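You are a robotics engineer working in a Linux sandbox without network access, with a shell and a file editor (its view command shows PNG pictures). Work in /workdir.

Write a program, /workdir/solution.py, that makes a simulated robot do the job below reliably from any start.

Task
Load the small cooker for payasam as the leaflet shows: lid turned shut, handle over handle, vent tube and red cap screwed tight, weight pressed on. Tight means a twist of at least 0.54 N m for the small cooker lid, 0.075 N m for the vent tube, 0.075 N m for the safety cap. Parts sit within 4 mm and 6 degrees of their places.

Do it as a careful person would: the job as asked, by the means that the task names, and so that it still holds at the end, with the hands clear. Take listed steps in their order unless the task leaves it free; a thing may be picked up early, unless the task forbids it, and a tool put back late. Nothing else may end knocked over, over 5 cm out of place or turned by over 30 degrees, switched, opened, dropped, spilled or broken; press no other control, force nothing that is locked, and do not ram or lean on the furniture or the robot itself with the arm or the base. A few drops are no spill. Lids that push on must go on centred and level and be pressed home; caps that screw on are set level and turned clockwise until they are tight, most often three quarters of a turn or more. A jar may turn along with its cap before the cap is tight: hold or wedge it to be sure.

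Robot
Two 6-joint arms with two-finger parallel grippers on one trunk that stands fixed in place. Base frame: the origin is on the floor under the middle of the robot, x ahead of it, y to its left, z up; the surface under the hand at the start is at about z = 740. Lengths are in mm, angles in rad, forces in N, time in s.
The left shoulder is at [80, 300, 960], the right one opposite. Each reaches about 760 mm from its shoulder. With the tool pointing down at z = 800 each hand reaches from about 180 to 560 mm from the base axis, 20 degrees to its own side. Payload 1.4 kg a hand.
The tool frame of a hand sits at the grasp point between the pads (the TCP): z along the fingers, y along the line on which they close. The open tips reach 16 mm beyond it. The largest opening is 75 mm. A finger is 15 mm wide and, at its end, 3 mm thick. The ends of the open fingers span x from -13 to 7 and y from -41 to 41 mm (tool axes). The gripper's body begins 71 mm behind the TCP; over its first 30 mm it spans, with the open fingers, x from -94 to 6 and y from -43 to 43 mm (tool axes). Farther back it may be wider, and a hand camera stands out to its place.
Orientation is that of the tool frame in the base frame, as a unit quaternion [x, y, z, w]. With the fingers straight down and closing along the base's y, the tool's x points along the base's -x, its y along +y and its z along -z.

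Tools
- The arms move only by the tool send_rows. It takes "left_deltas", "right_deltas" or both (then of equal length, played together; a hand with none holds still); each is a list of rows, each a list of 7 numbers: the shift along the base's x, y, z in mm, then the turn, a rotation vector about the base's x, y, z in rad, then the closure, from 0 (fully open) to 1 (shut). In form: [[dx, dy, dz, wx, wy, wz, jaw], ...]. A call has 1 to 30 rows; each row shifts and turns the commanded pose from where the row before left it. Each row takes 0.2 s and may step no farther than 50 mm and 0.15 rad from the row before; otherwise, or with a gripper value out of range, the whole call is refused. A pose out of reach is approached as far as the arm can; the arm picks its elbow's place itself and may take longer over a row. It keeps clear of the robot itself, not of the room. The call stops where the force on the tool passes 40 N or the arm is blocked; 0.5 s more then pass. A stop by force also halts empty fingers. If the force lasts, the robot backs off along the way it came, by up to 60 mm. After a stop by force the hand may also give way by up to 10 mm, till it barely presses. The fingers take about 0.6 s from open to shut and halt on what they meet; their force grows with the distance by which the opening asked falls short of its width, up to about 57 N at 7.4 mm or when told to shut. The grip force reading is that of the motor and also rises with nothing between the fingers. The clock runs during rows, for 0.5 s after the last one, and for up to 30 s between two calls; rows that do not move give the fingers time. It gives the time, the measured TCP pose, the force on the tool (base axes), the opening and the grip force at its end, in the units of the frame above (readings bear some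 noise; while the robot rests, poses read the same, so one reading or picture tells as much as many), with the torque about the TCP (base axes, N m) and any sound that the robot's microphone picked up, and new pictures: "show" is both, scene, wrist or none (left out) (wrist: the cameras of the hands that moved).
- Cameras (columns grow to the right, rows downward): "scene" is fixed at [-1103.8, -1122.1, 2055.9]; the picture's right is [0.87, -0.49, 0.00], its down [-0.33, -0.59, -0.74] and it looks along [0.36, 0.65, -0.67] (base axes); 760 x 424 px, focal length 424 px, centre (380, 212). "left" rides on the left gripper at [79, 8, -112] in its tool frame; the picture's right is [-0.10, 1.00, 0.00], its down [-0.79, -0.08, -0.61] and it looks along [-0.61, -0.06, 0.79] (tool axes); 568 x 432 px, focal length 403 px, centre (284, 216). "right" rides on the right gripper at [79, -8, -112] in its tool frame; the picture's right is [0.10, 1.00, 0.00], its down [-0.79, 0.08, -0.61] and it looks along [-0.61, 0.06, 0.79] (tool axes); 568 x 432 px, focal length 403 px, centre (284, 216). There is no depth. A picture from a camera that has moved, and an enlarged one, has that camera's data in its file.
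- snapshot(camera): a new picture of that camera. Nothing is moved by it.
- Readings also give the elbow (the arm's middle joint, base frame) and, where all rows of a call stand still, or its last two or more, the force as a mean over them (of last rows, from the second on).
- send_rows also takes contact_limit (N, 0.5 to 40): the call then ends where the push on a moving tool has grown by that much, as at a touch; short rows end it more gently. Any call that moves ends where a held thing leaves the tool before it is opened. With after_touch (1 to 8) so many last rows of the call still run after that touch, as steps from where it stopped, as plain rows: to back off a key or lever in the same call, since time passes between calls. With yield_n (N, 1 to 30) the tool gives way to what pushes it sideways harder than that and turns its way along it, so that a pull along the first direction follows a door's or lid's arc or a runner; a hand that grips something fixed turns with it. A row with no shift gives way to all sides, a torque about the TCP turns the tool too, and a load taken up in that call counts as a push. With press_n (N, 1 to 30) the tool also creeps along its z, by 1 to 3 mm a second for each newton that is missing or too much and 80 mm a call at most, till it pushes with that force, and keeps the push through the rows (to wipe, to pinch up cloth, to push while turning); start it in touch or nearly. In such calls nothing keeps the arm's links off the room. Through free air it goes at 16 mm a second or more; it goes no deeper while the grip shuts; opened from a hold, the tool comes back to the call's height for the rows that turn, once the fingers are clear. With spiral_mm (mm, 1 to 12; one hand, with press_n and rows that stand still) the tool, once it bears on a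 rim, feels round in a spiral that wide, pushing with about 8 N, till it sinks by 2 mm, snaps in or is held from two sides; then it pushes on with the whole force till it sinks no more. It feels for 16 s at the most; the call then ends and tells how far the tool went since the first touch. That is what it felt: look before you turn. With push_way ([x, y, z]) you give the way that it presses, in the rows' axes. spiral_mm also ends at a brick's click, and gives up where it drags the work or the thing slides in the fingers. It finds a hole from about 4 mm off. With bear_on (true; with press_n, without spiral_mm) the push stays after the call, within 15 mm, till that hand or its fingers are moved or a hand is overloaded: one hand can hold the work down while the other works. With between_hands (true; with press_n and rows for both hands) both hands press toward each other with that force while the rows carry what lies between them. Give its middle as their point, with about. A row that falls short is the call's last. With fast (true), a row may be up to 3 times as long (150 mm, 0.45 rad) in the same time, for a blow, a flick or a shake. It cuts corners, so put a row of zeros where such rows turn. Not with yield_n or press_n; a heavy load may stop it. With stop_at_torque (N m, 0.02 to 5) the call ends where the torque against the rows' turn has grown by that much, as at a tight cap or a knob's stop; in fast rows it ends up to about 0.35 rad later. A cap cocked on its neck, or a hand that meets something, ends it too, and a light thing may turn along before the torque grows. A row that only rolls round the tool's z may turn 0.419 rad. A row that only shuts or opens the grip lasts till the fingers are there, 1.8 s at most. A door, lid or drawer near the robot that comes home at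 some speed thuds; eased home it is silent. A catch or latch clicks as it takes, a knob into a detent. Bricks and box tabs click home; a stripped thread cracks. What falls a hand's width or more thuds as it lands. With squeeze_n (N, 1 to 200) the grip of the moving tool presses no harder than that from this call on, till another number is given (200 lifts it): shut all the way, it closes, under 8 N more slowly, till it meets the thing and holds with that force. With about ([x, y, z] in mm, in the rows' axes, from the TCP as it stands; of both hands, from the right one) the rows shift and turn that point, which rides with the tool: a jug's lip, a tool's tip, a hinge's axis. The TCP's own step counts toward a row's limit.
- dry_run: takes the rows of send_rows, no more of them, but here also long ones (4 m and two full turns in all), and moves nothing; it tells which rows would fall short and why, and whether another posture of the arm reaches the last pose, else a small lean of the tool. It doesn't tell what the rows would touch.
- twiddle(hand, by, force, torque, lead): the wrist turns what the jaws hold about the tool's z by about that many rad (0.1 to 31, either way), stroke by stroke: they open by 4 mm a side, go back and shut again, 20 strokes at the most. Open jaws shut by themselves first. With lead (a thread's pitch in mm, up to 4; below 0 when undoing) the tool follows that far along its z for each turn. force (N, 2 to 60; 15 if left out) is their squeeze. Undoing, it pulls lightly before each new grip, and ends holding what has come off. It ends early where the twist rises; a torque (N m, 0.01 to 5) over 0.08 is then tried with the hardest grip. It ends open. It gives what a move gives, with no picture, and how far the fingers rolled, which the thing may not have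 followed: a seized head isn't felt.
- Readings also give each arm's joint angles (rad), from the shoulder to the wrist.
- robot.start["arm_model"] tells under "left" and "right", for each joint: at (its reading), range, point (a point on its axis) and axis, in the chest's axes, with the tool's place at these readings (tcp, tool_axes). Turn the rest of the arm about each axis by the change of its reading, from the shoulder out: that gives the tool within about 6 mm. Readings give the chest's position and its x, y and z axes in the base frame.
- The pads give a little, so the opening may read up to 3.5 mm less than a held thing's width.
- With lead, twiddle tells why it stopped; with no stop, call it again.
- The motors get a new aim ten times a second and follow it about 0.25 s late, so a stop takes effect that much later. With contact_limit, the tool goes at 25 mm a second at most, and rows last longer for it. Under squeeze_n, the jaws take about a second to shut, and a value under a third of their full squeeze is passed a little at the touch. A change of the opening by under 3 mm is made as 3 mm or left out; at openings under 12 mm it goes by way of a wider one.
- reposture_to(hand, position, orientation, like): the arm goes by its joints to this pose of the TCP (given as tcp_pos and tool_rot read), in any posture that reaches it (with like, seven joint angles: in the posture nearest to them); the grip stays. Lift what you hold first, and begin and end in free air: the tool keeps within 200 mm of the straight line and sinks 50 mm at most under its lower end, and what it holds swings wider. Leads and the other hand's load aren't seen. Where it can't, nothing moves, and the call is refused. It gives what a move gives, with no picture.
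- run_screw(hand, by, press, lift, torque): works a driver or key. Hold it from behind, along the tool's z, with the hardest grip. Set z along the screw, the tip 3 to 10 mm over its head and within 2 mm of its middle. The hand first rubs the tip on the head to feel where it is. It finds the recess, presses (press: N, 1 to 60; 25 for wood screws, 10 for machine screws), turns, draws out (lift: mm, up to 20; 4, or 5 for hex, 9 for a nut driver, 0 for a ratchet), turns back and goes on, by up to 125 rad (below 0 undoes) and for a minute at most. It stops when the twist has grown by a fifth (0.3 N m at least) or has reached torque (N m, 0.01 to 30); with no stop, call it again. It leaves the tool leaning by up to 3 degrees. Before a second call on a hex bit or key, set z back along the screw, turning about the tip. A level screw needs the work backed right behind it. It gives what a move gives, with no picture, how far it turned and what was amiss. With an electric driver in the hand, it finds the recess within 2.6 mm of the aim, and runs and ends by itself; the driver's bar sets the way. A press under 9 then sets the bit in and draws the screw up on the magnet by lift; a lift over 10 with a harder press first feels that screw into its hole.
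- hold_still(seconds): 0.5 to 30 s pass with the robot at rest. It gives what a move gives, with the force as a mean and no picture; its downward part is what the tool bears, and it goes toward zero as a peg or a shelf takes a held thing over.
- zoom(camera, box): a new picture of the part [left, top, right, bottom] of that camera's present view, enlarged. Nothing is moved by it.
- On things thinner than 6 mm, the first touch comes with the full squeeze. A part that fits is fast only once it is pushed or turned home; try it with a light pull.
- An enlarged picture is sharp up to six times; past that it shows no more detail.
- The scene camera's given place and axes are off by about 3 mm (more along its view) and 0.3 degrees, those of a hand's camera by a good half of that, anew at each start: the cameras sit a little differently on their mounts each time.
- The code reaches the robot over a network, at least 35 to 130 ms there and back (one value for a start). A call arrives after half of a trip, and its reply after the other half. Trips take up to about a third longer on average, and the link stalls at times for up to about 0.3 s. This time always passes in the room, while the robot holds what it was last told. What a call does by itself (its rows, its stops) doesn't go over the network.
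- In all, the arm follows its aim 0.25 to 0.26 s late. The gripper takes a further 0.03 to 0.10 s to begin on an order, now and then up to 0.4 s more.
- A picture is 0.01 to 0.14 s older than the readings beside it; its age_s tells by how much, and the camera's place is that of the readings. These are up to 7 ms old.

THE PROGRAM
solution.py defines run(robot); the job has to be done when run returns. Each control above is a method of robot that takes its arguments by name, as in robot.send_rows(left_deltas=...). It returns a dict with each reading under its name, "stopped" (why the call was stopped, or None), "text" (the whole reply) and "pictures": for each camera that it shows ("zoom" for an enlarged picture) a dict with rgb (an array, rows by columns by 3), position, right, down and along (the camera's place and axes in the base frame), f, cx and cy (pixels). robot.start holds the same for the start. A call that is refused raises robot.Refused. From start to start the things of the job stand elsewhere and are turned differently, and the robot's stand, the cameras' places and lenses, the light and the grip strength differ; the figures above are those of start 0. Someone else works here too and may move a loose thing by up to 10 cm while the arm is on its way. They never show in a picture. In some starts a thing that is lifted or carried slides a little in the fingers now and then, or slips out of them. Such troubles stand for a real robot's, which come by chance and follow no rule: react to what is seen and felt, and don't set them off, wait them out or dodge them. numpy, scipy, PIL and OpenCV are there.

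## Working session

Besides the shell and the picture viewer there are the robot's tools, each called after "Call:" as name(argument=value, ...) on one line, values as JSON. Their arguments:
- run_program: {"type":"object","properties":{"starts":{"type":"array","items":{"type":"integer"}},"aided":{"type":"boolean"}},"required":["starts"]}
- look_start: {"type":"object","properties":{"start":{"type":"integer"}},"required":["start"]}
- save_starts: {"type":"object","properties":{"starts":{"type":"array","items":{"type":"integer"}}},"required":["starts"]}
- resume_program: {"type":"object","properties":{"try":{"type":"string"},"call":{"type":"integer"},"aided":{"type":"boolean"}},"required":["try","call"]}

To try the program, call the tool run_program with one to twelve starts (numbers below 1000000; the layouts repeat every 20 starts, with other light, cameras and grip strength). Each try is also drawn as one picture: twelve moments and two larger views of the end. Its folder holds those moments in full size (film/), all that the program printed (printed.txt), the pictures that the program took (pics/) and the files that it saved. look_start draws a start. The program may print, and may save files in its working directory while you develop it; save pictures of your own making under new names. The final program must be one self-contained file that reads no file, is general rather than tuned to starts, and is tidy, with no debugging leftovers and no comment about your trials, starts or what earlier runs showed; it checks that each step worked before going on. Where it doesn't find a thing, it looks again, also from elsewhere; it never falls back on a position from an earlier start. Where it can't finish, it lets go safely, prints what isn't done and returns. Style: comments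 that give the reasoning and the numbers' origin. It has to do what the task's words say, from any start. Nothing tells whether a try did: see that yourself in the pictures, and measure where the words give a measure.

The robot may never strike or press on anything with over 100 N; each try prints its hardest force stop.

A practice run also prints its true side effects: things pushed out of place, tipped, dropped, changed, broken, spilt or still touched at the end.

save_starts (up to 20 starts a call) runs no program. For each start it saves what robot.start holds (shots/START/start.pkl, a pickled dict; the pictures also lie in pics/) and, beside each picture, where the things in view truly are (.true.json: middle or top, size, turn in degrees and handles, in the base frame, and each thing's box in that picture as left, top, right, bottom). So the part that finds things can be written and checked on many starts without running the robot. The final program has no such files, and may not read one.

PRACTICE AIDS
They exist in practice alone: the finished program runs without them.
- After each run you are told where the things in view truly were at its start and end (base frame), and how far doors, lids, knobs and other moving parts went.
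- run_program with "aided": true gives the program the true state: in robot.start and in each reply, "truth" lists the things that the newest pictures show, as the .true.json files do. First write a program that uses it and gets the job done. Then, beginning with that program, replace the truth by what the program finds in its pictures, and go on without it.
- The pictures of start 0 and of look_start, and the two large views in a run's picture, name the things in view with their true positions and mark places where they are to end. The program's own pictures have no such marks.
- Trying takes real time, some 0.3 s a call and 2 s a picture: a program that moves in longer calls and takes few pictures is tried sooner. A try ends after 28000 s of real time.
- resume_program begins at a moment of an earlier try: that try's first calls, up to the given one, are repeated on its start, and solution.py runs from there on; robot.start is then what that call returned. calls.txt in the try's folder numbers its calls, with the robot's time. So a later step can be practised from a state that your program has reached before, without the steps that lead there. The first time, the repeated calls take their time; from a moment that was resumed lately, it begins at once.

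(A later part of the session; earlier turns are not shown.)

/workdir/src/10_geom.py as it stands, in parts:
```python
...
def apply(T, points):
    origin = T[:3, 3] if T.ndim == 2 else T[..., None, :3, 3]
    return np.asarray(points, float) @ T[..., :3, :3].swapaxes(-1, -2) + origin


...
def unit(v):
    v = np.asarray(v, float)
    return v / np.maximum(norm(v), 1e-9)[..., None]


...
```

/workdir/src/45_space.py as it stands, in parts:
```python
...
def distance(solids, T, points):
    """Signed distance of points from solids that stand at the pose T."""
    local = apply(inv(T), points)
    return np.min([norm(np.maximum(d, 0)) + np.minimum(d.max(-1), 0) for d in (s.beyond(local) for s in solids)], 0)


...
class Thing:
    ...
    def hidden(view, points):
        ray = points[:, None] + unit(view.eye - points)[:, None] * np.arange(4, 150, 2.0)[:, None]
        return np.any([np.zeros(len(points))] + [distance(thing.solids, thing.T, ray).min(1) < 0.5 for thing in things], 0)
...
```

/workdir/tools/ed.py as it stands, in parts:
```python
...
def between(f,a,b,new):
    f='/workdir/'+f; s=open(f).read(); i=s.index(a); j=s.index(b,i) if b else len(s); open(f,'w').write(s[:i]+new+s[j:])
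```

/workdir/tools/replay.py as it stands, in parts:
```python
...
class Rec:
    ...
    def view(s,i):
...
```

```bash
cd /workdir && cat src/60_table.py src/45_space.py
```

```text
# ---------------------------------------------------------------- what is on the table

# Tool places (mm), headings and tilts (degrees) from which a hand sees its half of the table.
# They use every wrist joint over a wide range, which the calibration needs.
OUTLOOKS = {"left": [(300, 300, 1000, 0, 0), (240, 460, 1040, -90, 30), (280, 380, 1000, -45, -15), (400, 160, 1000, -75, -15),
                     (260, 170, 1000, 80, 20), (240, 220, 1000, 30, -15), (480, 340, 1000, 30, -15), (240, 420, 1000, -30, -15)],
            "right": [(300, -330, 1000, 0, 0), (260, -300, 1000, 75, 10), (240, -420, 1000, 30, -15), (360, -540, 1000, -75, -15),
                      (280, -340, 1000, -60, -15), (240, -200, 1000, -90, 30), (240, -220, 1000, -30, -15), (480, -260, 1000, -15, -15)]}
PARKED = {"left": pose(DOWN, (270, 400, 1010)), "right": pose(DOWN, (270, -430, 1010))}
TRAY_SOLIDS = [Box((-150, 150), (-210, 210), (0, 4)),
               *(Box((x - 3, x + 3), (-210, 210), (0, 10.5)) for x in (-147, 147)),
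               *(Box((-150, 150), (y - 3, y + 3), (0, 10.5)) for y in (-207, 207))]


class Table:
    """What the robot knows of the things before it, and how it looks at them and moves among them."""

    def __init__(self, rig):
        self.rig = rig
        self.parts = make_parts()
        self.cooker, self.lid = self.parts[0], self.parts[6]
        self.loaded = []       # the parts that are in or on the cooker
        self.carried = None    # the part that is in a hand
        self.trays, self.furniture, self.top, self.leaflet = [], [], None, None

    def things(self, *without):
        return [thing for thing in (*self.furniture, self.leaflet, *self.parts)
                if thing is not None and thing.T is not None and thing not in without]

    def off_trays(self, places):
        """Signed distance of places from the nearer tray."""
        return np.min([outside_tray(places, tray) for tray in self.trays], 0)

    def floor(self, places):
        return np.where(self.off_trays(places) < 0, TRAY_FLOOR, TABLE)

    def put(self, part, T):
        """Notes a part's pose. The cooker takes along what is loaded, and so does the lid once it is on."""
        group = [self.cooker, *self.loaded]
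        if part.T is not None and part in group and part in (self.cooker, self.lid):
            change = T @ inv(part.T)
            for member in group:
                member.T = change @ member.T
        part.T = T

    # ------------------------------------------------------------ moving

    def go(self, hand, goal, without=(), load=None, upright=None):
        path = []
        for leg in route(hand, goal, self.things(*without), load, upright):
            path += [*leg, leg[-1]]  # a row at rest keeps the lagging arm from cutting the corner
        why = hand.follow(path)
        if why:
            raise Trouble(f"the {hand.side} hand was stopped on its way ({why})")

    def park(self, *hands):
        for hand in hands:
            if norm(gap(hand.tool, PARKED[hand.side])[0]) > 30:
                self.go(hand, PARKED[hand.side])

    def viewpoint(self, hand, target, reach, things):
        """The tool pose that shows target from most nearly above and reach away, and how good it is."""
        azimuth, tilt = grid_of(bearing(target - SHOULDER[hand.side]) + np.arange(-105, 106, 15) * DEG, np.arange(-45, 31, 7.5) * DEG)
        R = Rz(azimuth) @ Ry(tilt) @ DOWN
        sight = hand.mount[:3, :3] @ unit([0, -0.23, 1])  # the middle of what the gripper leaves free
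        T = pose(R, target - R @ (hand.mount[:3, 3] + reach * sight))
        good = (merit(hand, T[:, None], things, 15, 30, opening=FULL_OPENING)
                - 1.2 * angle_between(R @ sight, -UP) - 0.1 * np.abs(hand.joints_for(T)[:, 5]))
        return T[good.argmax()], good.max()

    def look_at(self, target, reach, hands=None):
        """A view of target by the hand that gets the best one."""
        options = [(*self.viewpoint(hand, target, reach + more, self.things()), hand)
                   for more in (0, 50) for hand in hands or self.rig.hands]
        T, good, hand = max(options[:len(options) // 2], key=lambda option: option[1])
        if good == -np.inf:
            T, good, hand = max(options, key=lambda option: option[1])
        if good == -np.inf:
            raise Trouble("no hand can get a look at the place")
        self.park(self.rig.other(hand))
        hand.open_to(FULL_OPENING)
        self.go(hand, T)
        return hand.look()

    # ------------------------------------------------------------ looking

    def overview(self):
        """Views from all outlooks. They lie above everything within reach."""
        self.park(*self.rig.hands)
        views = []
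        for hand in self.rig.hands:
            hand.open_to(FULL_OPENING)
            for *place, azimuth, tilt in OUTLOOKS[hand.side]:
                hand.follow(by_joints(hand, hand.tool, pose(Rz(azimuth * DEG) @ Ry(tilt * DEG) @ DOWN, place)))
                views.append(hand.look())
            hand.follow(by_joints(hand, hand.tool, PARKED[hand.side]))
        return views

    def survey(self):
        """Calibrates both arms and finds what is on the table."""
        views = self.overview()
        trays = []
        for hand in self.rig.hands:
            own = [view for view in views if view.hand is hand]
            hand.mount = camera_mount(hand.side)
            calibrate_mount(hand, own[:4])
            for view in own:
                view.update()
            trays.append(rough_tray(own, hand.side))
        self.trays, miss = calibrate(self.rig, views, trays)
        if miss > 2.0:
            raise Trouble("the trays' outlines don't fit the pictures")
        self.furniture = [Thing("tray", TRAY_SOLIDS, pose(Rz(yaw), (x, y, TABLE))) for x, y, yaw in self.trays]
        for part in self.parts:
            if not part.small:
                self.spot_large(part, views)
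        self.top, self.leaflet = table_and_leaflet(views, [part for part in self.parts if part.T is not None])
        self.spot_small(views)
        for part in self.parts:
            if part.T is None:
                self.locate(part)

    def spot_large(self, part, views):
        """Seeks a large part all over the views. Tells whether it was found."""
        on_cooker = part is self.lid and part in self.loaded
        found = find_large(part, views, part.place[2] if on_cooker else TABLE if part is self.cooker else TRAY_FLOOR)
        if found:
            height = part.place[2] if on_cooker else self.floor(found.place)
            self.put(part, pose(Rz(bearing(found.T[:3, 0])), [*found.place[:2], height]))
        return found is not None

    def spot_small(self, views):
        """Takes a close look at each speck in the views until no small part is missing."""
        for red in (False, True):
            for place in specks(red, views, [part for part in self.parts if part.T is not None], self.top, self.leaflet):
                missing = [part for part in self.parts if part.small and part.T is None and (part.face == "red") == red]
                if missing and all(norm((part.middle - place)[:2]) > 25 for part in self.parts if part.T is not None):
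                    self.identify(missing, place)

    def identify(self, candidates, place):
        """Looks closely at a place and notes which of the small parts is there, if any."""
        try:
            hand = self.look_at(place, 190).hand
        except Trouble:
            return False
        view = hand.zoom(place, 42)
        fits = [find_small(part, view, place, self.floor(place)) for part in candidates]
        part, found = max(zip(candidates, fits), key=lambda pair: pair[1].support)
        if borne_out(found):
            part.T = resting(part, found.T, view.eye, self.floor(found.place))
        return borne_out(found)

    def measure(self, part, view, spread=6.0):
        """Corrects the pose of a part that rests near where it is thought to be. Tells whether it is there."""
        if part is self.cooker and self.lid in self.loaded:
            part = self.lid
        if part.small:
            lying = part.T[2, 2] < 0.9
            view = view.hand.zoom(part.middle, 22 + 1.5 * spread)
            found = fit(part.shape, [view], part.T, (spread, spread, 2), (2 * lying, 2 * lying, 6 * lying), part.middle, grain=0.25)
        else:
            tall = [] if part is self.lid else [self.cooker, *self.loaded[4:], self.carried]
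            hidden = hidden_by([thing for thing in tall if thing not in (part, None) and thing.T is not None])
            found = fit(part.shape, [view], part.T, (spread, spread, 3), (0, 0, 3 * part.handled), part.middle, hidden)
            if part is not self.cooker and part not in self.loaded:
                # What has been dropped may rest askew on a tray's rim.
                askew = fit(part.shape, [view], part.T, (spread, spread, 5), (5, 5, 3 * part.handled), part.middle, hidden)
                if borne_out(askew) and (askew.support > found.support + 0.15 or part.T[2, 2] < np.cos(2 * DEG)):
                    part.T = askew.T
                    return True
        if not borne_out(found):
            return False
        # The part's height is known from what it rests on, so what the fit finds amiss there is the arm's own error.
        error = apply(found.T @ inv(part.T), part.middle)[2] - part.middle[2]
        view.hand.correct_height(error)
        view.update()
        self.put(part, raised(found.T, -error))
        return True

    def look_over(self, part, hands=None):
        """A view that takes in a whole large part, handle and all."""
        return self.look_at(apply(part.T, [35 * part.handled, 0, part.circles[0][1]]), 150 + 1.5 * part.radius, hands)

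    def locate(self, part):
        """Finds a part anew: first round the place where it was, then anywhere on the table. Gives a view of a large one."""
        if part.small:
            last, part.T = None if part.T is None else part.middle, None
            if last is not None and not self.identify([part], last):
                self.spot_small([self.look_at(last, 280)])
            if part.T is None:
                self.spot_small(self.overview())
            if part.T is not None:
                return None
        else:
            for near in (True, True, False, False):
                view = part.T is not None and self.look_over(part)
                if view and self.measure(part, view):
                    return view
                if not (near and view and self.spot_large(part, [view])) and not self.spot_large(part, self.overview()):
                    break
        raise Trouble(f"the {part.name} is nowhere to be seen")


# ---------------------------------------------------------------- the room that things and hands take

class Ring:
    """A solid of revolution about z between two radii and two heights."""

    def __init__(self, inner, outer, bottom, top, x=0.0):
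        self.inner, self.outer, self.bottom, self.top = inner or -outer, outer, bottom, top
        self.foot = np.array([x, 0.0, 0.0])

    def beyond(self, p):
        radius = norm((p - self.foot)[..., :2])
        return np.stack([np.maximum(self.inner - radius, radius - self.outer),
                         np.maximum(self.bottom - p[..., 2], p[..., 2] - self.top)], -1)

    def corners(self):
        return np.concatenate([ring(self.outer, z, 20)[:, 0] + self.foot for z in (self.bottom, self.top)])


class Box:
    def __init__(self, xs, ys, zs):
        self.low, self.high = np.array([xs, ys, zs], float).T

    def beyond(self, p):
        return np.maximum(self.low - p, p - self.high)

    def corners(self):
        return np.stack(grid_of(*(np.linspace(a, b, int((b - a) / 25) + 2) for a, b in zip(self.low, self.high))), 1)


def distance(solids, T, points):
    """Signed distance of points from solids that stand at the pose T."""
    local = apply(inv(T), points)
    return np.min([norm(np.maximum(d, 0)) + np.minimum(d.max(-1), 0) for d in (s.beyond(local) for s in solids)], 0)


def hand_balls(opening):
    """The hand as balls (x, y, z, radius) in the tool frame.

    A finger is a wedge from its tip to the gripper's body; its faces are sampled without a radius.
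    The rest follows the task's figures and the other hand's pictures.
    """
    balls = []
    for z, back, front in [(16.4, -3, 5), (13, -8, 6.5)] + [(z, z - 22, 6.5) for z in range(9, -72, -8)]:
        for x in np.linspace(back, front, int((front - back) / 14) + 2):
            for y in opening / 2 + np.array([0, max(3, 4.7 - 0.3 * z)]):
                balls += [(x, y, z, 0), (x, -y, z, 0)]
    for x, y, z in zip(*grid_of(np.linspace(-91, 3, 7), np.linspace(-40, 40, 6), (-74, -86, -98))):
        if x in (-91, 3) or abs(y) == 40 or z == -74:
            balls.append((x, y, z, 3))
    return np.array(balls + [(-44, 0, -130, 45), (82, 0, -120, 28), (45, 0, -130, 18), (10, 0, -130, 18)])


class Thing:
    """A part with the room it takes. Its frame has the origin in the middle of its underside."""

    def __init__(self, name, solids, T=None):
        self.name, self.solids, self.T = name, solids, T
        self.corners = np.concatenate([solid.corners() for solid in solids])

    @property
    def place(self):
        return self.T[:3, 3]

    @property
    def yaw(self):
        return bearing(self.T[:3, 0])


ROOMY = 30.0  # more clearance than this is not worth telling apart
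# The table, and the robot's own platform, trunk and shoulders as dry_run outlines them.
FIXTURES = [Thing("table", [Box((0, 1200), (-1200, 1200), (640, TABLE))], at()),
            Thing("robot", [Box((-100, 165), (-478, 478), (700, 873)), Box((-100, 80), (-100, 100), (700, 1600))], at()),
            *(Thing("shoulder", [Ring(0, 52, -110, 50)], pose(p=point)) for point in SHOULDER.values())]


def arm_balls(hand, q):
    elbow, pitch, wrist = links(hand.side, q)
    return np.stack([wrist] + [pitch + (elbow - pitch) * share for share in (0, 0.25, 0.5, 0.75, 1)], -2)


def clearance(hand, poses, things, opening=None, load=None):
    """For each tool pose the least distance of arm, hand and load from the things.

    load holds the points of a carried thing in the tool frame.
    """
    balls = hand_balls(hand.width if opening is None else opening)
    if load is not None:
        balls = np.vstack([balls, np.pad(load, ((0, 0), (0, 1)))])
    flat = poses.reshape(-1, 4, 4)
    points = np.concatenate([apply(flat, balls[:, :3]), arm_balls(hand, hand.joints_for(flat))], 1)
    radii = np.concatenate([balls[:, 3], np.full(6, 45.0)])
    least = np.full(len(flat), ROOMY)
    low, high = (points - radii[:, None]).min(1) - ROOMY, (points + radii[:, None]).max(1) + ROOMY
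    for thing in things + FIXTURES:
        corners = apply(thing.T, thing.corners)
        near = ((low < corners.max(0)) & (high > corners.min(0))).all(1)
        if near.any():
            least[near] = np.minimum(least[near], (distance(thing.solids, thing.T, points[near]) - radii).min(1))
    return least.reshape(poses.shape[:-2])


def arm_things(hand):
    """An arm where it is now, as obstacles for the other."""
    places = np.vstack([arm_balls(hand, hand.joints), apply(hand.tool, [[-5, 0, -25], [-44, 0, -90], [70, 0, -120]])])
    return [Thing("arm", [Ring(0, 55, -55, 55)], pose(hand.tool[:3, :3], place)) for place in places]


def hidden_by(things):
    """A test of which points of a shape lie behind the things."""
    def hidden(view, points):
        ray = points[:, None] + unit(view.eye - points)[:, None] * np.arange(4, 150, 2.0)[:, None]
        return np.any([np.zeros(len(points))] + [distance(thing.solids, thing.T, ray).min(1) < 0.5 for thing in things], 0)
    return hidden


def merit(hand, ways, things, need, ample=10.0, **grip):
    """How good each of the ways (a stack of pose sequences) is: 1 for ample room and reach, -inf if it fails."""
    margin = hand.margin(ways).min(-1)
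    room = np.full(margin.shape, -np.inf)
    reached = margin > 0.04
    if reached.any():
        room[reached] = clearance(hand, ways[reached], things, **grip).min(-1)
    good = 0.4 * np.minimum(margin / 0.25, 1) + 0.6 * np.minimum((room - need) / (ample - need), 1)
    return np.where(room >= need, good, -np.inf)


def by_joints(hand, A, B):
    a, b = hand.joints_for(A), hand.joints_for(B)
    n = int(np.abs(b - a).max() / 0.07) + 1
    return hand.tool_at(a + (b - a) * np.arange(1, n + 1)[:, None] / n)


def lifted(hand, T, z):
    """T raised to the height z and drawn in toward the shoulder as far as the reach demands."""
    inward = unit((SHOULDER[hand.side] - T[:3, 3]) * [1, 1, 0])
    options = shifted(raised(T, max(0, z - T[2, 3])), inward * np.arange(0, 300, 15)[:, None])
    reached = hand.margin(options) > 0.06
    return options[reached.argmax()] if reached.any() else T


def route(hand, goal, things, load=None, upright=None):
    """Legs of a free way from the present pose to goal.

    upright is a direction in the tool frame that has to keep pointing up. Long ways lead over the
    cooker's height where they can, since things may have been moved since they were seen.
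    """
    start, things = hand.tool, things + arm_things(hand.rig.other(hand))
    need = min(22.0, clearance(hand, np.array([start, goal]), things, load=load).min() - 1)

    def fits(leg):
        return (hand.margin(leg).min() > 0.01 and clearance(hand, leg, things, load=load).min() >= need
                and (upright is None or angle_between(leg[:, :3, :3] @ upright, UP).max() < 25 * DEG))

    detours = [[]] if norm(gap(start, goal)[0]) < 130 else []
    for z in (915, 960, 1010):
        up, over = lifted(hand, start, z), lifted(hand, goal, z)
        detours += [[up, over], [raised(start, 25), up, over, raised(goal, 25)], [up], [over]]
    detours += [[]] + [[lifted(hand, start, z), pose(DOWN, HOME[hand.side]), lifted(hand, goal, z)] for z in (915, 1010, 0)]
    for stops in detours:
        legs = []
        for A, B in zip([start] + stops, stops + [goal]):
            legs.append(next(filter(fits, (line(A, B, 25.0, 0.08), by_joints(hand, A, B))), None))
            if legs[-1] is None:
                break
        else:
            return legs
    raise Trouble(f"no free way for the {hand.side} hand")
```

```bash
cd /workdir && cat src/30_vision.py src/40_calib.py
```

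```text
# ---------------------------------------------------------------- pictures

# A finger's outline as the hand camera sees it, in the tool frame with y counted from the pad:
# up the front edge on the outside, and up the back edge on the inside.
FINGER_FRONT = np.array([[7, 3.1, 10], [7, 4.2, 3.7], [7, 6, -4.9], [7, 8.4, -16], [7, 13, -25], [7, 16, -34],
                         [7, 19, -40], [7, 21.5, -48], [7, 23, -53], [7, 23, -71]], float)
FINGER_BACK = np.array([[3, 0, 16.4], [-7, 0, 14], [-12.7, 0, 8.6], [-19, 0, 0], [-25, 0, -13], [-33, 0, -26],
                        [-45, 0, -42], [-60, 0, -60]], float)
RACK_ROW = 332  # the gripper's body fills the picture below this row


def sample(image, uv):
    """Bilinear lookup at points (..., 2); zero outside the image."""
    flat = np.asarray(uv, np.float32).reshape(-1, 2)
    padded = np.zeros((-(-len(flat) // 1024) * 1024, 2), np.float32)
    padded[:len(flat)] = flat
    out = cv2.remap(image, padded.reshape(-1, 1024, 2), None, cv2.INTER_LINEAR)
    return out.reshape((-1,) + image.shape[2:])[:len(flat)].reshape(np.shape(uv)[:-1] + image.shape[2:])


def blurred(image, sigma):
    return cv2.GaussianBlur(image, (0, 0), sigma)


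class View:
    """A hand camera's picture with the joint angles at which it was taken."""

    def __init__(self, hand, picture):
        self.hand, self.joints, self.opening = hand, hand.joints, hand.width
        self.rgb = picture["rgb"].astype(np.float32)
        self.f, self.centre = picture["f"], np.array([picture["cx"], picture["cy"]]) - 0.5
        self.whole = hand.whole
        # The square root evens out edges in light and shade.
        root = np.sqrt(blurred(self.rgb, 0.7) + 4)
        self.slope = np.concatenate([cv2.Scharr(root, -1, 1, 0), cv2.Scharr(root, -1, 0, 1)], 2) / 32
        self._edge_maps = {}
        self.update()

    def update(self):
        """Takes over the hand's newest calibration."""
        self.tool = self.hand.tool_at(self.joints)
        self.camera = self.tool @ self.hand.mount
        self.eye = self.camera[:3, 3]
        self.free = self._not_gripper()

    def _not_gripper(self):
        free = np.ones(self.rgb.shape[:2], np.uint8)
        scale = self.f / self.whole["f"]
        free[max(0, int(self.centre[1] + (RACK_ROW - self.whole["cy"]) * scale)):] = 0
        for s in (1, -1):
            outline = np.vstack([FINGER_FRONT[::-1], FINGER_BACK, [[7, 0, -71]]]) + [0, self.opening / 2, 0]
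            polygon = np.round(self.project(apply(self.tool, outline * [1, s, 1]))).astype(np.int32)
            cv2.fillPoly(free, [polygon], 0)
            cv2.polylines(free, [polygon], True, 0, int(10 * scale))
        free[[0, 1, -2, -1]], free[:, [0, 1, -2, -1]] = 0, 0
        return free.astype(np.float32)

    def project(self, points):
        local = (points - self.eye) @ self.camera[:3, :3]
        return self.f * local[..., :2] / np.maximum(local[..., 2:], 1.0) + self.centre

    def local_rays(self, uv):
        return np.concatenate([(uv - self.centre) / self.f, np.ones(np.shape(uv)[:-1] + (1,))], -1)

    def on_plane(self, uv, z):
        d = self.local_rays(np.asarray(uv, float)) @ self.camera[:3, :3].T
        return self.eye + d * (z - self.eye[2]) / np.minimum(d[..., 2:], -0.02)

    def pixels_per_mm(self, point):
        return self.f / max((point - self.eye) @ self.camera[:3, 2], 1.0)

    def sees(self, points):
        return sample(self.free, self.project(points)) > 0.99

    def greenness(self, sigma=0.8):
        """(G - R) / (G + R): about 0.2 on the trays, -0.16 on the wood and 0 on steel and rubber."""
        c = blurred(self.rgb, sigma)
        return (c[..., 1] - c[..., 0]) / (c[..., 1] + c[..., 0] + 8)

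    def edge_map(self, sigma):
        """Edge strength (0 to 1) times the cosine and sine of twice the edge's angle, blurred."""
        sigma = 2.0 ** round(np.log2(max(sigma, 0.5)))
        if not self._edge_maps:
            gx, gy = self.slope[..., :3], self.slope[..., 3:]
            xx, yy, xy = (gx * gx).sum(2), (gy * gy).sum(2), (gx * gy).sum(2)
            self._edge_maps[0.5] = np.dstack([xx - yy, 2 * xy]) * (self.free / (xx + yy + 0.6))[..., None]
        if sigma not in self._edge_maps:
            self._edge_maps[sigma] = blurred(self._edge_maps[0.5], sigma)
        return self._edge_maps[sigma]

    def agreement(self, points, tangents, blur_mm):
        """How well the picture's edges lie along the given ones, point by point."""
        uv = self.project(points)
        t = unit(self.project(points + tangents) - uv)
        found = sample(self.edge_map(blur_mm * self.pixels_per_mm(points.reshape(-1, 3).mean(0))), uv)
        return found[..., 0] * (t[..., 1] ** 2 - t[..., 0] ** 2) - found[..., 1] * 2 * t[..., 0] * t[..., 1]

    def nearest_edges(self, points, tangents, window):
        """For each point the edge found across it within window pixels: its place, normal and whether there is one."""
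        uv = self.project(points)
        t = unit(self.project(points + tangents) - uv)
        normal = np.stack([t[:, 1], -t[:, 0]], 1)
        steps = np.arange(-window - 0.5, window + 0.75, 0.5)
        across = uv[:, None] + normal[:, None] * steps[:, None]
        gx, gy = (sample(np.ascontiguousarray(self.slope[..., k:k + 3]), across) for k in (0, 3))
        g = cv2.GaussianBlur(norm(gx * normal[:, None, :1] + gy * normal[:, None, 1:]), (3, 1), 0)
        peak = (g[:, 1:-1] > g[:, 2:]) & (g[:, 1:-1] >= g[:, :-2]) & (g[:, 1:-1] > 0.3)
        merit = peak * np.sqrt(g[:, 1:-1]) * np.exp(-(steps[1:-1] / window) ** 2)
        k, rows = merit.argmax(1) + 1, np.arange(len(uv))
        a, b, c = g[rows, k - 1], g[rows, k], g[rows, k + 1]
        offset = steps[k] + 0.25 * (a - c) / np.minimum(a - 2 * b + c, -1e-6)
        return uv + normal * offset[:, None], normal, merit.max(1) > 0


# ---------------------------------------------------------------- fitting shapes to edges
# A shape is a function of the eye's place in the thing's own frame. It gives the points and
# tangents of the edges seen from there, as an array (n, 2, 3).

def ring(radius, z=0.0, spacing=5.0, centre=(0, 0)):
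    a = np.linspace(0, 2 * np.pi, max(24, int(2 * np.pi * radius / spacing)), endpoint=False)
    return np.stack([radius * heading(a) + [*centre, z], heading(a + np.pi / 2)], 1)


def segment(a, b, spacing=4.0):
    a, b = np.array(a, float), np.array(b, float)
    n = max(2, int(norm(b - a) / spacing))
    return np.stack([a + (b - a) * ((np.arange(n) + 0.5) / n)[:, None], np.tile(unit(b - a), (n, 1))], 1)


def polyline(points, spacing=4.0):
    return np.concatenate([segment(a, b, spacing) for a, b in zip(points[:-1], points[1:])])


def seen_edges(shape, view, T, hidden):
    edges = shape(apply(inv(T), view.eye))
    points, tangents = apply(T, edges[:, 0]), edges[:, 1] @ T[:3, :3].T
    keep = view.sees(points)
    if hidden is not None:
        keep &= ~hidden(view, points)
    return points[keep], tangents[keep]


class Fit:
    """A fitted pose, with the points of the shape that are in view and which of them lie on edges."""

    def __init__(self, T, points, hits):
        self.T, self.place, self.points, self.hits = T, T[:3, 3], points, hits
        self.count = int(hits.sum())
        self.support = self.count / (len(hits) + 3)


class Search:
    """Seeks the pose near a guess at which a shape's edges lie on those in the views.

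    shifts (mm) and turns (degrees, about the point about) tell how far off the guess may be along
    the base's axes. grain is the size of the finest detail in mm. A pose is given as six numbers x.
    """

    def __init__(self, shape, views, guess, shifts, turns=(0, 0, 0), about=None, hidden=None, grain=0.5):
        self.shape, self.views, self.guess, self.hidden, self.grain = shape, views, guess, hidden, grain
        self.about = guess[:3, 3] if about is None else about
        self.spread = np.maximum(np.concatenate([shifts, np.array(turns) * DEG]), 1e-6)
        self.random = np.random.default_rng(0)

    def placed(self, x):
        return shifted(turned(self.guess, x[3:], self.about), x[:3])

    def edges(self, x):
        seen = [(view, *seen_edges(self.shape, view, self.placed(x), self.hidden)) for view in self.views]
        return [entry for entry in seen if len(entry[1])]

    def ranked(self, x, scatter, count, smear):
        """Random poses round x, best first, and the blur at which they were told apart."""
        trials = x + self.random.standard_normal((count, 6)) @ scatter.T
        turn = (Rotation.from_rotvec(trials[:, 3:]).as_matrix() @ rot(x[3:]).T).transpose(0, 2, 1)
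        score, blur, edges = -0.002 * ((trials / self.spread) ** 2).sum(1), self.grain, self.edges(x)
        total = sum(len(points) for _, points, _ in edges)
        stride = total // 180 + 1
        for view, points, tangents in edges:
            moved = (points[::stride] - self.about - x[:3]) @ turn + self.about + trials[:, None, :3]
            blur = max(self.grain, smear * np.sqrt(((moved - points[::stride]) ** 2).sum(2).mean()))
            score += view.agreement(moved, tangents[::stride] @ turn, blur).sum(1) * stride / total * (blur / self.grain) ** 0.5
        return trials[np.argsort(-score)], blur

    def narrow(self, x, scatter, rounds):
        """A random search that draws closer round its best finds round by round."""
        for _ in range(rounds):
            best, blur = self.ranked(x, scatter, 400, 0.25)
            x = best[:8].mean(0)
            scatter = np.linalg.cholesky(np.cov(best[:25].T) * 1.2 + np.diag((0.02 * self.spread) ** 2))
            if blur <= self.grain:
                break
        return x

    def polish(self, x):
        """Least squares on the nearest edges."""
        for window in (2.0, 1.5, 1.2, 1.2):
            normal_matrix, gradient = np.diag(self.spread ** -2.0), -x / self.spread ** 2
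            tried, misses = np.zeros((0, 3)), np.zeros(0)
            for view, points, tangents in self.edges(x):
                pixel = max(1.0, 0.4 * self.grain * view.pixels_per_mm(points.mean(0)))
                edge, normal, found = view.nearest_edges(points, tangents, window * pixel)
                uv = view.project(points)
                miss = np.where(found, ((edge - uv) * normal).sum(1) / pixel, 9.0)
                moves = [*np.eye(3), *(np.cross(axis, points - self.about - x[:3]) for axis in np.eye(3))]
                J = np.stack([((view.project(points + 1e-3 * m) - uv) * normal).sum(1) for m in moves], 1) * 1e3 / pixel
                # Neighbouring points err together, so each counts as if it were good to a whole pixel.
                weight = found / (1 + (miss / 0.5) ** 2) ** 2
                normal_matrix += J.T @ (J * weight[:, None])
                gradient += J.T @ (miss * weight)
                tried, misses = np.vstack([tried, points]), np.append(misses, miss)
            x = x + np.linalg.solve(normal_matrix, gradient)
        return Fit(self.placed(x), tried, np.abs(misses) < 0.6)

    def best(self):
        """A rim has edges side by side, and the first find may lie on the wrong one: so try round it, too."""
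        first = self.narrow(np.zeros(6), np.diag(self.spread), 9)
        reach = np.minimum(self.spread, np.repeat([5 * self.grain, 2 * DEG], 3))
        trials, starts = self.ranked(first, np.diag(reach), 1500, 0.0)[0][:40], [first]
        for trial in trials:
            if len(starts) < 4 and min(norm((trial - start)[:2]) for start in starts) > 2 * self.grain:
                starts.append(self.narrow(trial, np.diag(0.3 * reach), 2))
        return max(map(self.polish, starts), key=lambda found: found.support)


def fit(*arguments, **options):
    return Search(*arguments, **options).best()


# ---------------------------------------------------------------- calibration

TRAY_HALF, TRAY_CORNER, TRAY_RIM = np.array([150.0, 210.0]), 15.0, 750.0
HOME = {"left": np.array([308.0, 300.0, 1010.0]), "right": np.array([308.0, -300.0, 1010.0])}


def tray_outline(view):
    """Rays to the points of a picture where green borders on wood."""
    green = view.greenness()
    contours, _ = cv2.findContours((green > 0.02).astype(np.uint8), cv2.RETR_LIST, cv2.CHAIN_APPROX_NONE)
    uv = np.concatenate([np.zeros((0, 2))] + [c[::6, 0] for c in contours if len(c) > 60])
    if not len(uv):
        return np.zeros((0, 3))
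    inward = unit(sample(np.dstack(np.gradient(blurred(green, 2))[::-1]), uv))
    keep = sample(cv2.erode(view.free, np.ones((9, 9))), uv) > 0.99
    for distance in (3, 12):
        keep &= (sample(green, uv + distance * inward) > 0.1) & (sample(green, uv - 0.8 * distance * inward) < -0.06)
    for _ in range(2):
        rise = np.maximum(sample(green, uv + 0.5 * inward) - sample(green, uv - 0.5 * inward), 0.02)
        uv = uv - inward * np.clip((sample(green, uv) - 0.02) / rise, -1, 1)[:, None]
    return view.local_rays(uv[keep])


def outside_tray(points, tray, inset=0.0):
    """Signed distance of points from the outline of a tray (x, y, yaw), seen from above."""
    local = np.abs((points[..., :2] - tray[:2]) @ Rz(tray[2])[:2, :2]) - (TRAY_HALF - TRAY_CORNER - inset)
    return norm(np.maximum(local, 0)) + np.minimum(local.max(-1), 0) - TRAY_CORNER


def outline_misses(camera, rays, trays):
    """By what angle the rays miss the nearer tray's outline: its rim, or its foot if that shows."""
    d = rays @ camera[:3, :3].T
    rim, foot = ((z - camera[2, 3]) / np.minimum(d[:, 2], -0.05) for z in (TRAY_RIM, TABLE))
    misses = np.array([np.minimum(outside_tray(camera[:3, 3] + d * rim[:, None], tray) / rim,
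                                  outside_tray(camera[:3, 3] + d * foot[:, None], tray, 1.7) / foot) for tray in trays])
    return misses[np.abs(misses).argmin(0), np.arange(len(rays))]


def rough_tray(views, side):
    """Middle of the tray on that hand's side: where a tray's area covers the most green."""
    xs, ys = np.arange(100, 900, 10.0), np.arange(-900, 900, 10.0)
    ground = np.stack([*np.meshgrid(xs, ys, indexing="ij"), np.full((len(xs), len(ys)), TRAY_FLOOR)], -1)
    votes = np.zeros(ground.shape[:2], np.float32)
    for view in views:
        green = sample(view.greenness() * view.free, view.project(ground))
        votes += 1.0 * (green > 0.1) - 1.0 * (green < -0.1)
    cover = cv2.blur(np.sign(votes), (42, 30))
    cover[:, (ys < 0) if side == "left" else (ys > -100)] = 0
    i, j = np.unravel_index(blurred(cover, 1.5).argmax(), cover.shape)
    if cover[i, j] < 0.1:
        raise Trouble(f"no tray in sight on the {side}")
    return np.array([xs[i], ys[j], 0.0])


def calibrate_mount(hand, views):
    """Finds how the camera sits on its mount from where it sees the open fingers."""
    seen = [FINGER_FRONT[:-1], FINGER_BACK[:3]]
    outline = np.concatenate([polyline((part + [0, FULL_OPENING / 2, 0]) * [1, s, 1], 2.0)
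                              for part in seen for s in (1, -1)])
    frames = []
    for view in views:
        frame = View.__new__(View)
        frame.__dict__.update(view.__dict__, camera=hand.mount, eye=hand.mount[:3, 3],
                              free=np.ones_like(view.free), _edge_maps={})
        frames.append(frame)
    found = fit(lambda eye: outline, frames, np.eye(4), (1.2, 1.2, 1.2), (0.1, 0.1, 0.1), about=hand.mount[:3, 3])
    hand.mount = inv(found.T) @ hand.mount
    return found


def calibrate(rig, views, trays):
    """Fits both arms' joint offsets and the trays' places to the outlines in the views.

    Gives the trays and the median miss in pixels. The priors follow the task's words: the wrist
    is off by degrees, the tool's place only by millimetres, least so in the starting posture.
    """
    outlines = [tray_outline(view) for view in views]
    spread = np.array([0.5, 0.5, 0.5, 4, 4, 4]) * DEG
    mounts = [hand.mount for hand in rig.hands]
    homes = [inverse(hand.side, pose(DOWN, HOME[hand.side])) for hand in rig.hands]

    def take(x):
        for hand, own, mount, home in zip(rig.hands, x[:28].reshape(2, 14), mounts, homes):
            hand.offsets = own[:6] * spread
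            tilt = pose(rot([*(DEG * own[6:8]), 0]))
            place = (tilt @ forward(hand.side, home + hand.offsets))[:3, 3]
            hand.stand = shifted(tilt, HOME[hand.side] - place + 2.5 * own[8:11])
            hand.mount, hand.drift = mount @ pose(rot(0.15 * DEG * own[11:])), 0.0
        return np.array(trays) + x[28:].reshape(2, 3) * [50, 50, 0.1]

    def misses(x):
        placed = take(x)
        return [view.f * outline_misses(view.hand.tool_at(view.joints) @ view.hand.mount, rays, placed)
                for view, rays in zip(views, outlines)]

    def cost(x, scale):
        # All points of a view share its pose's error, so a view counts as about eight readings.
        robust = [np.sign(m) * np.sqrt(np.log1p((m / scale) ** 2) * 8 / max(len(m), 40)) for m in misses(x)]
        return np.concatenate(robust + [x * min(1.0, 3.0 / scale)])

    x = np.zeros(34)
    for scale in (30, 10, 3, 1):
        x = least_squares(cost, x, args=(scale,), method="lm", max_nfev=8 * 35).x
    worst = max(np.median(np.abs(np.concatenate([m for m, view in zip(misses(x), views) if view.hand is hand])))
                for hand in rig.hands)
    for view in views:
        view.update()
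    return take(x), worst
```

```bash
cd /workdir && cat exp/m3.py exp/trace.py exp/logger.py mk.sh last.sh tools/cp.py
```

```text
wrapf(Hand,'sink',lambda r,h,d:say(' sink',d,round(r,1),h.force))
wrapf(Job,'see_lid',lambda r,s:say('see_lid',r,f'apart{wrap(s.lid.yaw-s.cooker.yaw)/DEG:.1f}',tell('lid'),tell('cooker')))
wrapf(Job,'tighten_lid',lambda r,s:say('tighten',r))
wrapf(Job,'twist',lambda r,s,h,p,a:say('twist',p.name,round(a/DEG),'M',r,tell(p.name)))
wrapf(Job,'on_post',lambda r,s,p,v:say('on_post',p.name,r and (r.place-s.seat(p)),tell(p.name),tell('cooker')))
@traced
def run(R):
    J=begin(R)
    steps=[(p.name,J.load,p) for p in J.layers]+[('lid',J.close_lid),('vent tube',J.screw_on,J.vent),('red cap',J.screw_on,J.cap),('weight',J.press_on,J.weight)]
    for name,*step in steps:
        if name in [p.name for p in J.table.loaded]: continue
        attempt(J,*step); checkpoint(name)
        if name==globals().get('UNTIL'): break
    J.table.park(*J.rig.hands)


import traceback, inspect as _inspect
TN={'cooker':'small cooker','grid':'cooker grid','dal pan':'dal pan','jaggery pan':'jaggery pan','pan cover':'pan cover','gasket':'rubber gasket','lid':'small cooker lid','vent tube':'vent tube','red cap':'safety cap','weight':'whistle weight'}
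DEV={}
def tplace(name):
    t=DEV['R'].truth.get(TN[name])
    if t is None: return None
    c=np.array(t['centre'],float)
    return c-{'cooker':44,'lid':48}.get(name,0)*heading(t['yaw']*DEG)-UP*(t['size'][2]/2 if name not in('vent tube','red cap','weight') else 0)
def say(*a): DEV['R'].say(len(DEV['R'].log),*a)
def tell(name,rel=True):
    p=tplace(name)
    if p is None: return ''
    t=DEV['R'].truth[TN[name]]; c=tplace('cooker')
    return f"TRUE{p-(c if rel and name!='cooker' else 0)} y{t['yaw']:.0f} t{t['tilt']}"
def wrapf(owner,name,after):
    f=owner[name] if isinstance(owner,dict) else getattr(owner,name)
    def g(*a,**k):
        r=f(*a,**k); after(r,*a,**k); return r
    if isinstance(owner,dict): owner[name]=g
    else: setattr(owner,name,g)
def who(shape):
    return next((p.name for p in DEV['J'].table.parts if p.shape is shape),getattr(shape,'__name__','?'))
def after_fit(r,shape,views,guess,*a,**k):
    caller=_inspect.stack()[2].function
    if caller in('<genexpr>','find_large','calibrate_mount'): return
    n=who(shape); e=''
    if n in TN and tplace(n) is not None:
        p=next(p for p in DEV['J'].table.parts if p.name==n); e=f"err{(apply(r.T,UP*p.height/2) if p.small else r.place)-tplace(n)}"
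    say(' fit',caller,n,views[0].hand.side[0],f's{r.support:.2f} n{r.count} d{r.place-guess[:3,3]} tilt{angle_between(r.T[:3,2],UP)/DEG:.1f}',e)
    DEV['fits'].append((len(DEV['R'].log),n,r.T,guess,views[0].camera,r.support))
wrapf(globals(),'fit',after_fit)
wrapf(globals(),'find_small',lambda r,part,*a:say(' small',part.name,f's{r.support:.2f} n{r.count} tilt{angle_between(r.T[:3,2],UP)/DEG:.0f}','err',None if tplace(part.name) is None else apply(r.T,UP*part.height/2)-tplace(part.name)))
wrapf(globals(),'find_large',lambda r,part,*a:say(' large',part.name,r and f's{r.support:.2f} err{None if tplace(part.name) is None else r.place-tplace(part.name)}'))
wrapf(globals(),'calibrate',lambda r,*a:say('calib',round(r[1],2)))
wrapf(globals(),'lower',lambda r,h,*a:say(' lower',round(r,1),h.force))
wrapf(Hand,'grip',lambda r,h,*a:say(' grip',r,h.force))
wrapf(Handler,'plan',lambda r,s,part,*a,**k:say('plan',part.name,r and f'{r.hand.side} {r.good:.2f} pick{r.pick[:3,3].round()} z{r.pick[:3,2]} place{r.place[:3,3].round()} z{r.place[:3,2]} w{r.grasp.width}'))
wrapf(Job,'inspect',lambda r,s,part,*a:say('inspect',part.name,r,*((part.place-s.cooker.place,tell(part.name)) if r else ())))
_Tinit=Trouble.__init__
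def _ti(s,*a): _Tinit(s,*a); say('TROUBLE',*a)
Trouble.__init__=_ti
_Jinit=Job.__init__
def _ji(s,robot): _Jinit(s,robot); DEV['J']=s
Job.__init__=_ji
def state_of(J):
    t=J.table
    return dict(cal=[(h.offsets,h.stand,h.mount,h.drift,h.jaw) for h in J.rig.hands],T=[p.T for p in t.parts],loaded=[p.name for p in t.loaded],trays=t.trays,top=t.top,
        leaflet=t.leaflet and (t.leaflet.solids[0].low,t.leaflet.solids[0].high,t.leaflet.T))
def checkpoint(name):
    DEV['cp'][name]=(len(DEV['R'].log),pickle.dumps(state_of(DEV['J']))); say('CHECKPOINT',name)
def begin(R):
    J=Job(R); t=J.table
    if 'STATE' not in globals():
        t.survey(); checkpoint('survey'); return J
    s=pickle.loads(STATE)
    for h,c in zip(J.rig.hands,s['cal']): h.offsets,h.stand,h.mount,h.drift,h.jaw=c; h.look()
    for p,T in zip(t.parts,s['T']): p.T=T
    t.loaded=[p for n in s['loaded'] for p in t.parts if p.name==n]; t.trays=s['trays']; t.top=s['top']
    t.furniture=[Thing("tray", TRAY_SOLIDS, pose(Rz(yaw), (x, y, TABLE))) for x, y, yaw in t.trays]
    if s['leaflet']: t.leaflet=Thing('leaflet',[Box(*np.array(s['leaflet'][:2]).T)],s['leaflet'][2])
    return J
def traced(main):
    def run(robot):
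        R=DEV['R']=Logged(robot); DEV['fits']=[]; DEV['cp']={}
        try: main(R)
        except Exception as e:
            R.say('CRASH',traceback.format_exc().replace('\n','\n# ')); print('CRASH',repr(e)[:150])
        J=DEV['J']; R.save(dict(fits=DEV['fits'],cp=DEV['cp'],cal=[[h.offsets,h.stand,h.mount] for h in J.rig.hands]))
    return run


import pickle, time as _time
class Logged:
    """dev only: records every call"""
    def __init__(s, robot):
        s._r=robot; s.start=robot.start; s.Refused=robot.Refused; s.log=[]; s.f=open('log.txt','w'); s.truth={}
        s.note_truth(robot.start)
    def note_truth(s,r):
        for t in r.get('truth') or []: s.truth[t['name']]=t
    def __getattr__(s,n):
        def call(**kw):
            r=getattr(s._r,n)(**kw); s.note_truth(r)
            s.log.append((n,kw,r))
            extra=[l for l in r['text'].split('\n') if not l.startswith(('left_','right_','chest','time','left joints','right joints')) and 'its own' not in l]
            h='left' if 'left_deltas' in kw or kw.get('hand')=='left' else 'right'
            if n not in('zoom','snapshot'):
                s.f.write(f"{len(s.log)} t{r.get('time')} {n} {h} {({k:(len(v) if k.endswith('deltas') else v) for k,v in kw.items()})} p{r.get(h+'_tcp_pos')} F{r.get(h+'_contact_force')} M{r.get(h+'_ft_torque')} w{r.get(h+'_gripper_width')} g{r.get(h+'_gripper_force')} {r['stopped'] or ''} {' | '.join(extra)}\n")
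            else: s.f.write(f"{len(s.log)} {n} {kw}\n")
            s.f.flush(); return r
        return call
    def say(s,*a): s.f.write('# '+' '.join(str(x) for x in a)+'\n'); s.f.flush()
    def save(s,extra=None): pickle.dump((s.start,s.log,extra),open('log.pkl','wb'))
np.set_printoptions(suppress=True,precision=2,linewidth=200)
#!/bin/bash
cd /workdir; cat src/*.py exp/logger.py exp/trace.py "$@" > solution.py; python3 -m py_compile solution.py
#!/bin/bash
# last.sh RUN [from] [count] [width]
cd /workdir; grep '^#' runs/$1/log.txt | sed 's/  */ /g; s/\[ /[/g; s/ \]/]/g; s/^# //' | awk -v a=${2:-0} '$1+0>=a || $1!~/^[0-9]/' | head -${3:-80} | cut -c1-${4:-150}
# cp.py RUN NAME -> exp/state.py ; prints the call to resume from (relative to that run's own start)
import sys,pickle
st,log,ex=pickle.load(open(f'/workdir/runs/{sys.argv[1]}/log.pkl','rb'))
n,s=ex['cp'][sys.argv[2]]; open('/workdir/exp/state.py','w').write('STATE='+repr(s)+'\n'); print(n)
```

```bash
cd /workdir && python3 - <<'E'
import sys; sys.path.insert(0,'tools')
from ed import *
between('src/45_space.py','    def hidden(view, points):','    return hidden','''    def hidden(view, points):
        sight, blocked = unit(view.eye - points), np.zeros(len(points), bool)
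        for thing in things:
            # Each line of sight is tried over the stretch where it is at the thing's height.
            heights = apply(thing.T, thing.corners)[:, 2]
            low, high = (np.maximum((z - points[:, 2]) / np.maximum(sight[:, 2], 0.1), 4) for z in (heights.min(), heights.max()))
            ray = points + sight * np.linspace(low, high, 60)[..., None]
            blocked |= distance(thing.solids, thing.T, ray).min(0) < 0.5
        return blocked
''')
E
sed -n '/^def hidden_by/,/^def merit/p' src/45_space.py; cat tools/ed.py
cat > exp/m4.py <<'E'
SKIP=('grid','dal pan','jaggery pan','pan cover')
E
sed -i "s/if name in \[p.name for p in J.table.loaded\]: continue/if name in [p.name for p in J.table.loaded] or name in globals().get('SKIP',()): continue/" exp/m3.py
./mk.sh exp/m4.py exp/m3.py
```

```text
def hidden_by(things):
    """A test of which points of a shape lie behind the things."""
    def hidden(view, points):
        sight, blocked = unit(view.eye - points), np.zeros(len(points), bool)
        for thing in things:
            # Each line of sight is tried over the stretch where it is at the thing's height.
            heights = apply(thing.T, thing.corners)[:, 2]
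            low, high = (np.maximum((z - points[:, 2]) / np.maximum(sight[:, 2], 0.1), 4) for z in (heights.min(), heights.max()))
            ray = points + sight * np.linspace(low, high, 60)[..., None]
            blocked |= distance(thing.solids, thing.T, ray).min(0) < 0.5
        return blocked
    return hidden


def merit(hand, ways, things, need, ample=10.0, **grip):
def sub(f,a,b):
    f='/workdir/'+f; s=open(f).read(); assert s.count(a)==1,(f,a,s.count(a)); open(f,'w').write(s.replace(a,b))
def between(f,a,b,new):
    f='/workdir/'+f; s=open(f).read(); i=s.index(a); j=s.index(b,i) if b else len(s); open(f,'w').write(s[:i]+new+s[j:])
```

Call:
run_program(starts=[0,2], aided=true)

```text
start 0: the program ran to its end; ended at 578 s after 257 calls; force stops 0; side effects: none; picture: runs/031_start0/film.png
truly, at the start (base frame, mm): small cooker middle [395.0, -180.0, 801.0], turned 180.0 degrees; cooker grid middle [454.0, 11.0, 753.0], turned 84.0 degrees; dal pan middle [310.0, -365.0, 762.0], turned 90.0 degrees; jaggery pan middle [460.0, -365.0, 762.0], turned 90.0 degrees; pan cover middle [295.0, 29.0, 757.0], turned 84.0 degrees; rubber gasket middle [439.0, -609.0, 749.0], turned -110.0 degrees; small cooker lid middle [397.0, 215.0, 769.0], turned -96.0 degrees; vent tube middle [561.0, -339.0, 750.0], turned 65.0 degrees; safety cap middle [418.0, -455.0, 751.0], turned -110.0 degrees; whistle weight middle [222.0, -461.0, 752.0], turned 89.0 degrees; green tray middle [390.0, 159.0, 746.0], turned -96.0 degrees; green tray middle [385.0, -505.0, 746.0], turned -90.0 degrees; cooker leaflet middle [702.0, -187.0, 873.0], turned -93.0 degrees
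truly, at the end (base frame, mm): small cooker middle [304.0, -134.0, 801.0], turned 151.0 degrees; cooker grid middle [454.0, 11.0, 753.0], turned 84.0 degrees; dal pan middle [310.0, -365.0, 762.0], turned 90.0 degrees; jaggery pan middle [460.0, -365.0, 762.0], turned 90.0 degrees; pan cover middle [295.0, 29.0, 757.0], turned 84.0 degrees; rubber gasket middle [343.0, -155.0, 861.0], turned -33.0 degrees; small cooker lid middle [397.0, 215.0, 769.0], turned -96.0 degrees; safety cap middle [418.0, -455.0, 751.0], turned -110.0 degrees; whistle weight middle [222.0, -461.0, 752.0], turned 89.0 degrees; cooker leaflet middle [702.0, -187.0, 873.0], turned -93.0 degrees; green tray middle [390.0, 159.0, 746.0], turned -96.0 degrees; green tray middle [385.0, -505.0, 746.0], turned -90.0 degrees
Trouble: the cooker is nowhere to be seen.
Trouble: the cooker is not where it was.
Trouble: the cooker is not where it was.
Trouble: the cooker is not where it was.
Trouble: the fingers did not close on the gasket as they should.
Trouble: the cooker is not where it was.
CRASH Trouble('the cooker is not where it was')

start 2: the program ran to its end; ended at 884 s after 435 calls; force stops 0; side effects: none; picture: runs/031_start2/film.png
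truly, at the start (base frame, mm): small cooker middle [445.0, -130.0, 801.0], turned -180.0 degrees; cooker grid middle [549.0, 56.0, 753.0], turned 91.0 degrees; dal pan middle [360.0, -315.0, 762.0], turned 90.0 degrees; jaggery pan middle [497.0, -302.0, 762.0], turned 90.0 degrees; pan cover middle [374.0, 56.0, 758.0], turned -30.0 degrees; rubber gasket middle [467.0, -560.0, 749.0], turned 90.0 degrees; small cooker lid middle [437.0, 308.0, 769.0], turned 144.0 degrees; vent tube middle [616.0, -338.0, 750.0], turned -80.0 degrees; safety cap middle [346.0, -500.0, 751.0], turned 104.0 degrees; whistle weight middle [373.0, -424.0, 756.0], turned -143.0 degrees; green tray middle [435.0, -455.0, 746.0], turned -90.0 degrees; green tray middle [467.0, 195.0, 746.0], turned -89.0 degrees
truly, at the end (base frame, mm): small cooker middle [318.0, -75.0, 801.0], turned 131.0 degrees; cooker grid middle [549.0, 56.0, 753.0], turned 91.0 degrees; dal pan middle [360.0, -315.0, 762.0], turned 90.0 degrees; jaggery pan middle [497.0, -302.0, 762.0], turned 90.0 degrees; pan cover middle [374.0, 56.0, 758.0], turned -30.0 degrees; rubber gasket middle [347.0, -108.0, 861.0], turned 72.0 degrees; small cooker lid middle [305.0, -82.0, 877.0], turned 149.0 degrees; vent tube middle [616.0, -338.0, 750.0], turned -80.0 degrees; safety cap middle [346.0, -500.0, 751.0], turned 104.0 degrees; whistle weight middle [375.0, -426.0, 756.0], turned -53.0 degrees; green tray middle [435.0, -455.0, 746.0], turned -90.0 degrees; green tray middle [467.0, 195.0, 746.0], turned -89.0 degrees
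Trouble: the cooker is nowhere to be seen.
Trouble: the fingers met something beside the gasket.
Trouble: the cooker is not where it was.
Trouble: the lid met something on its way down.
Trouble: the lid met something on its way down.
Trouble: the lid met something on its way down.
Trouble: the fingers don't get round both handles.
Trouble: the fingers don't get round both handles.
CRASH Trouble("the fingers don't get round both handles")
```

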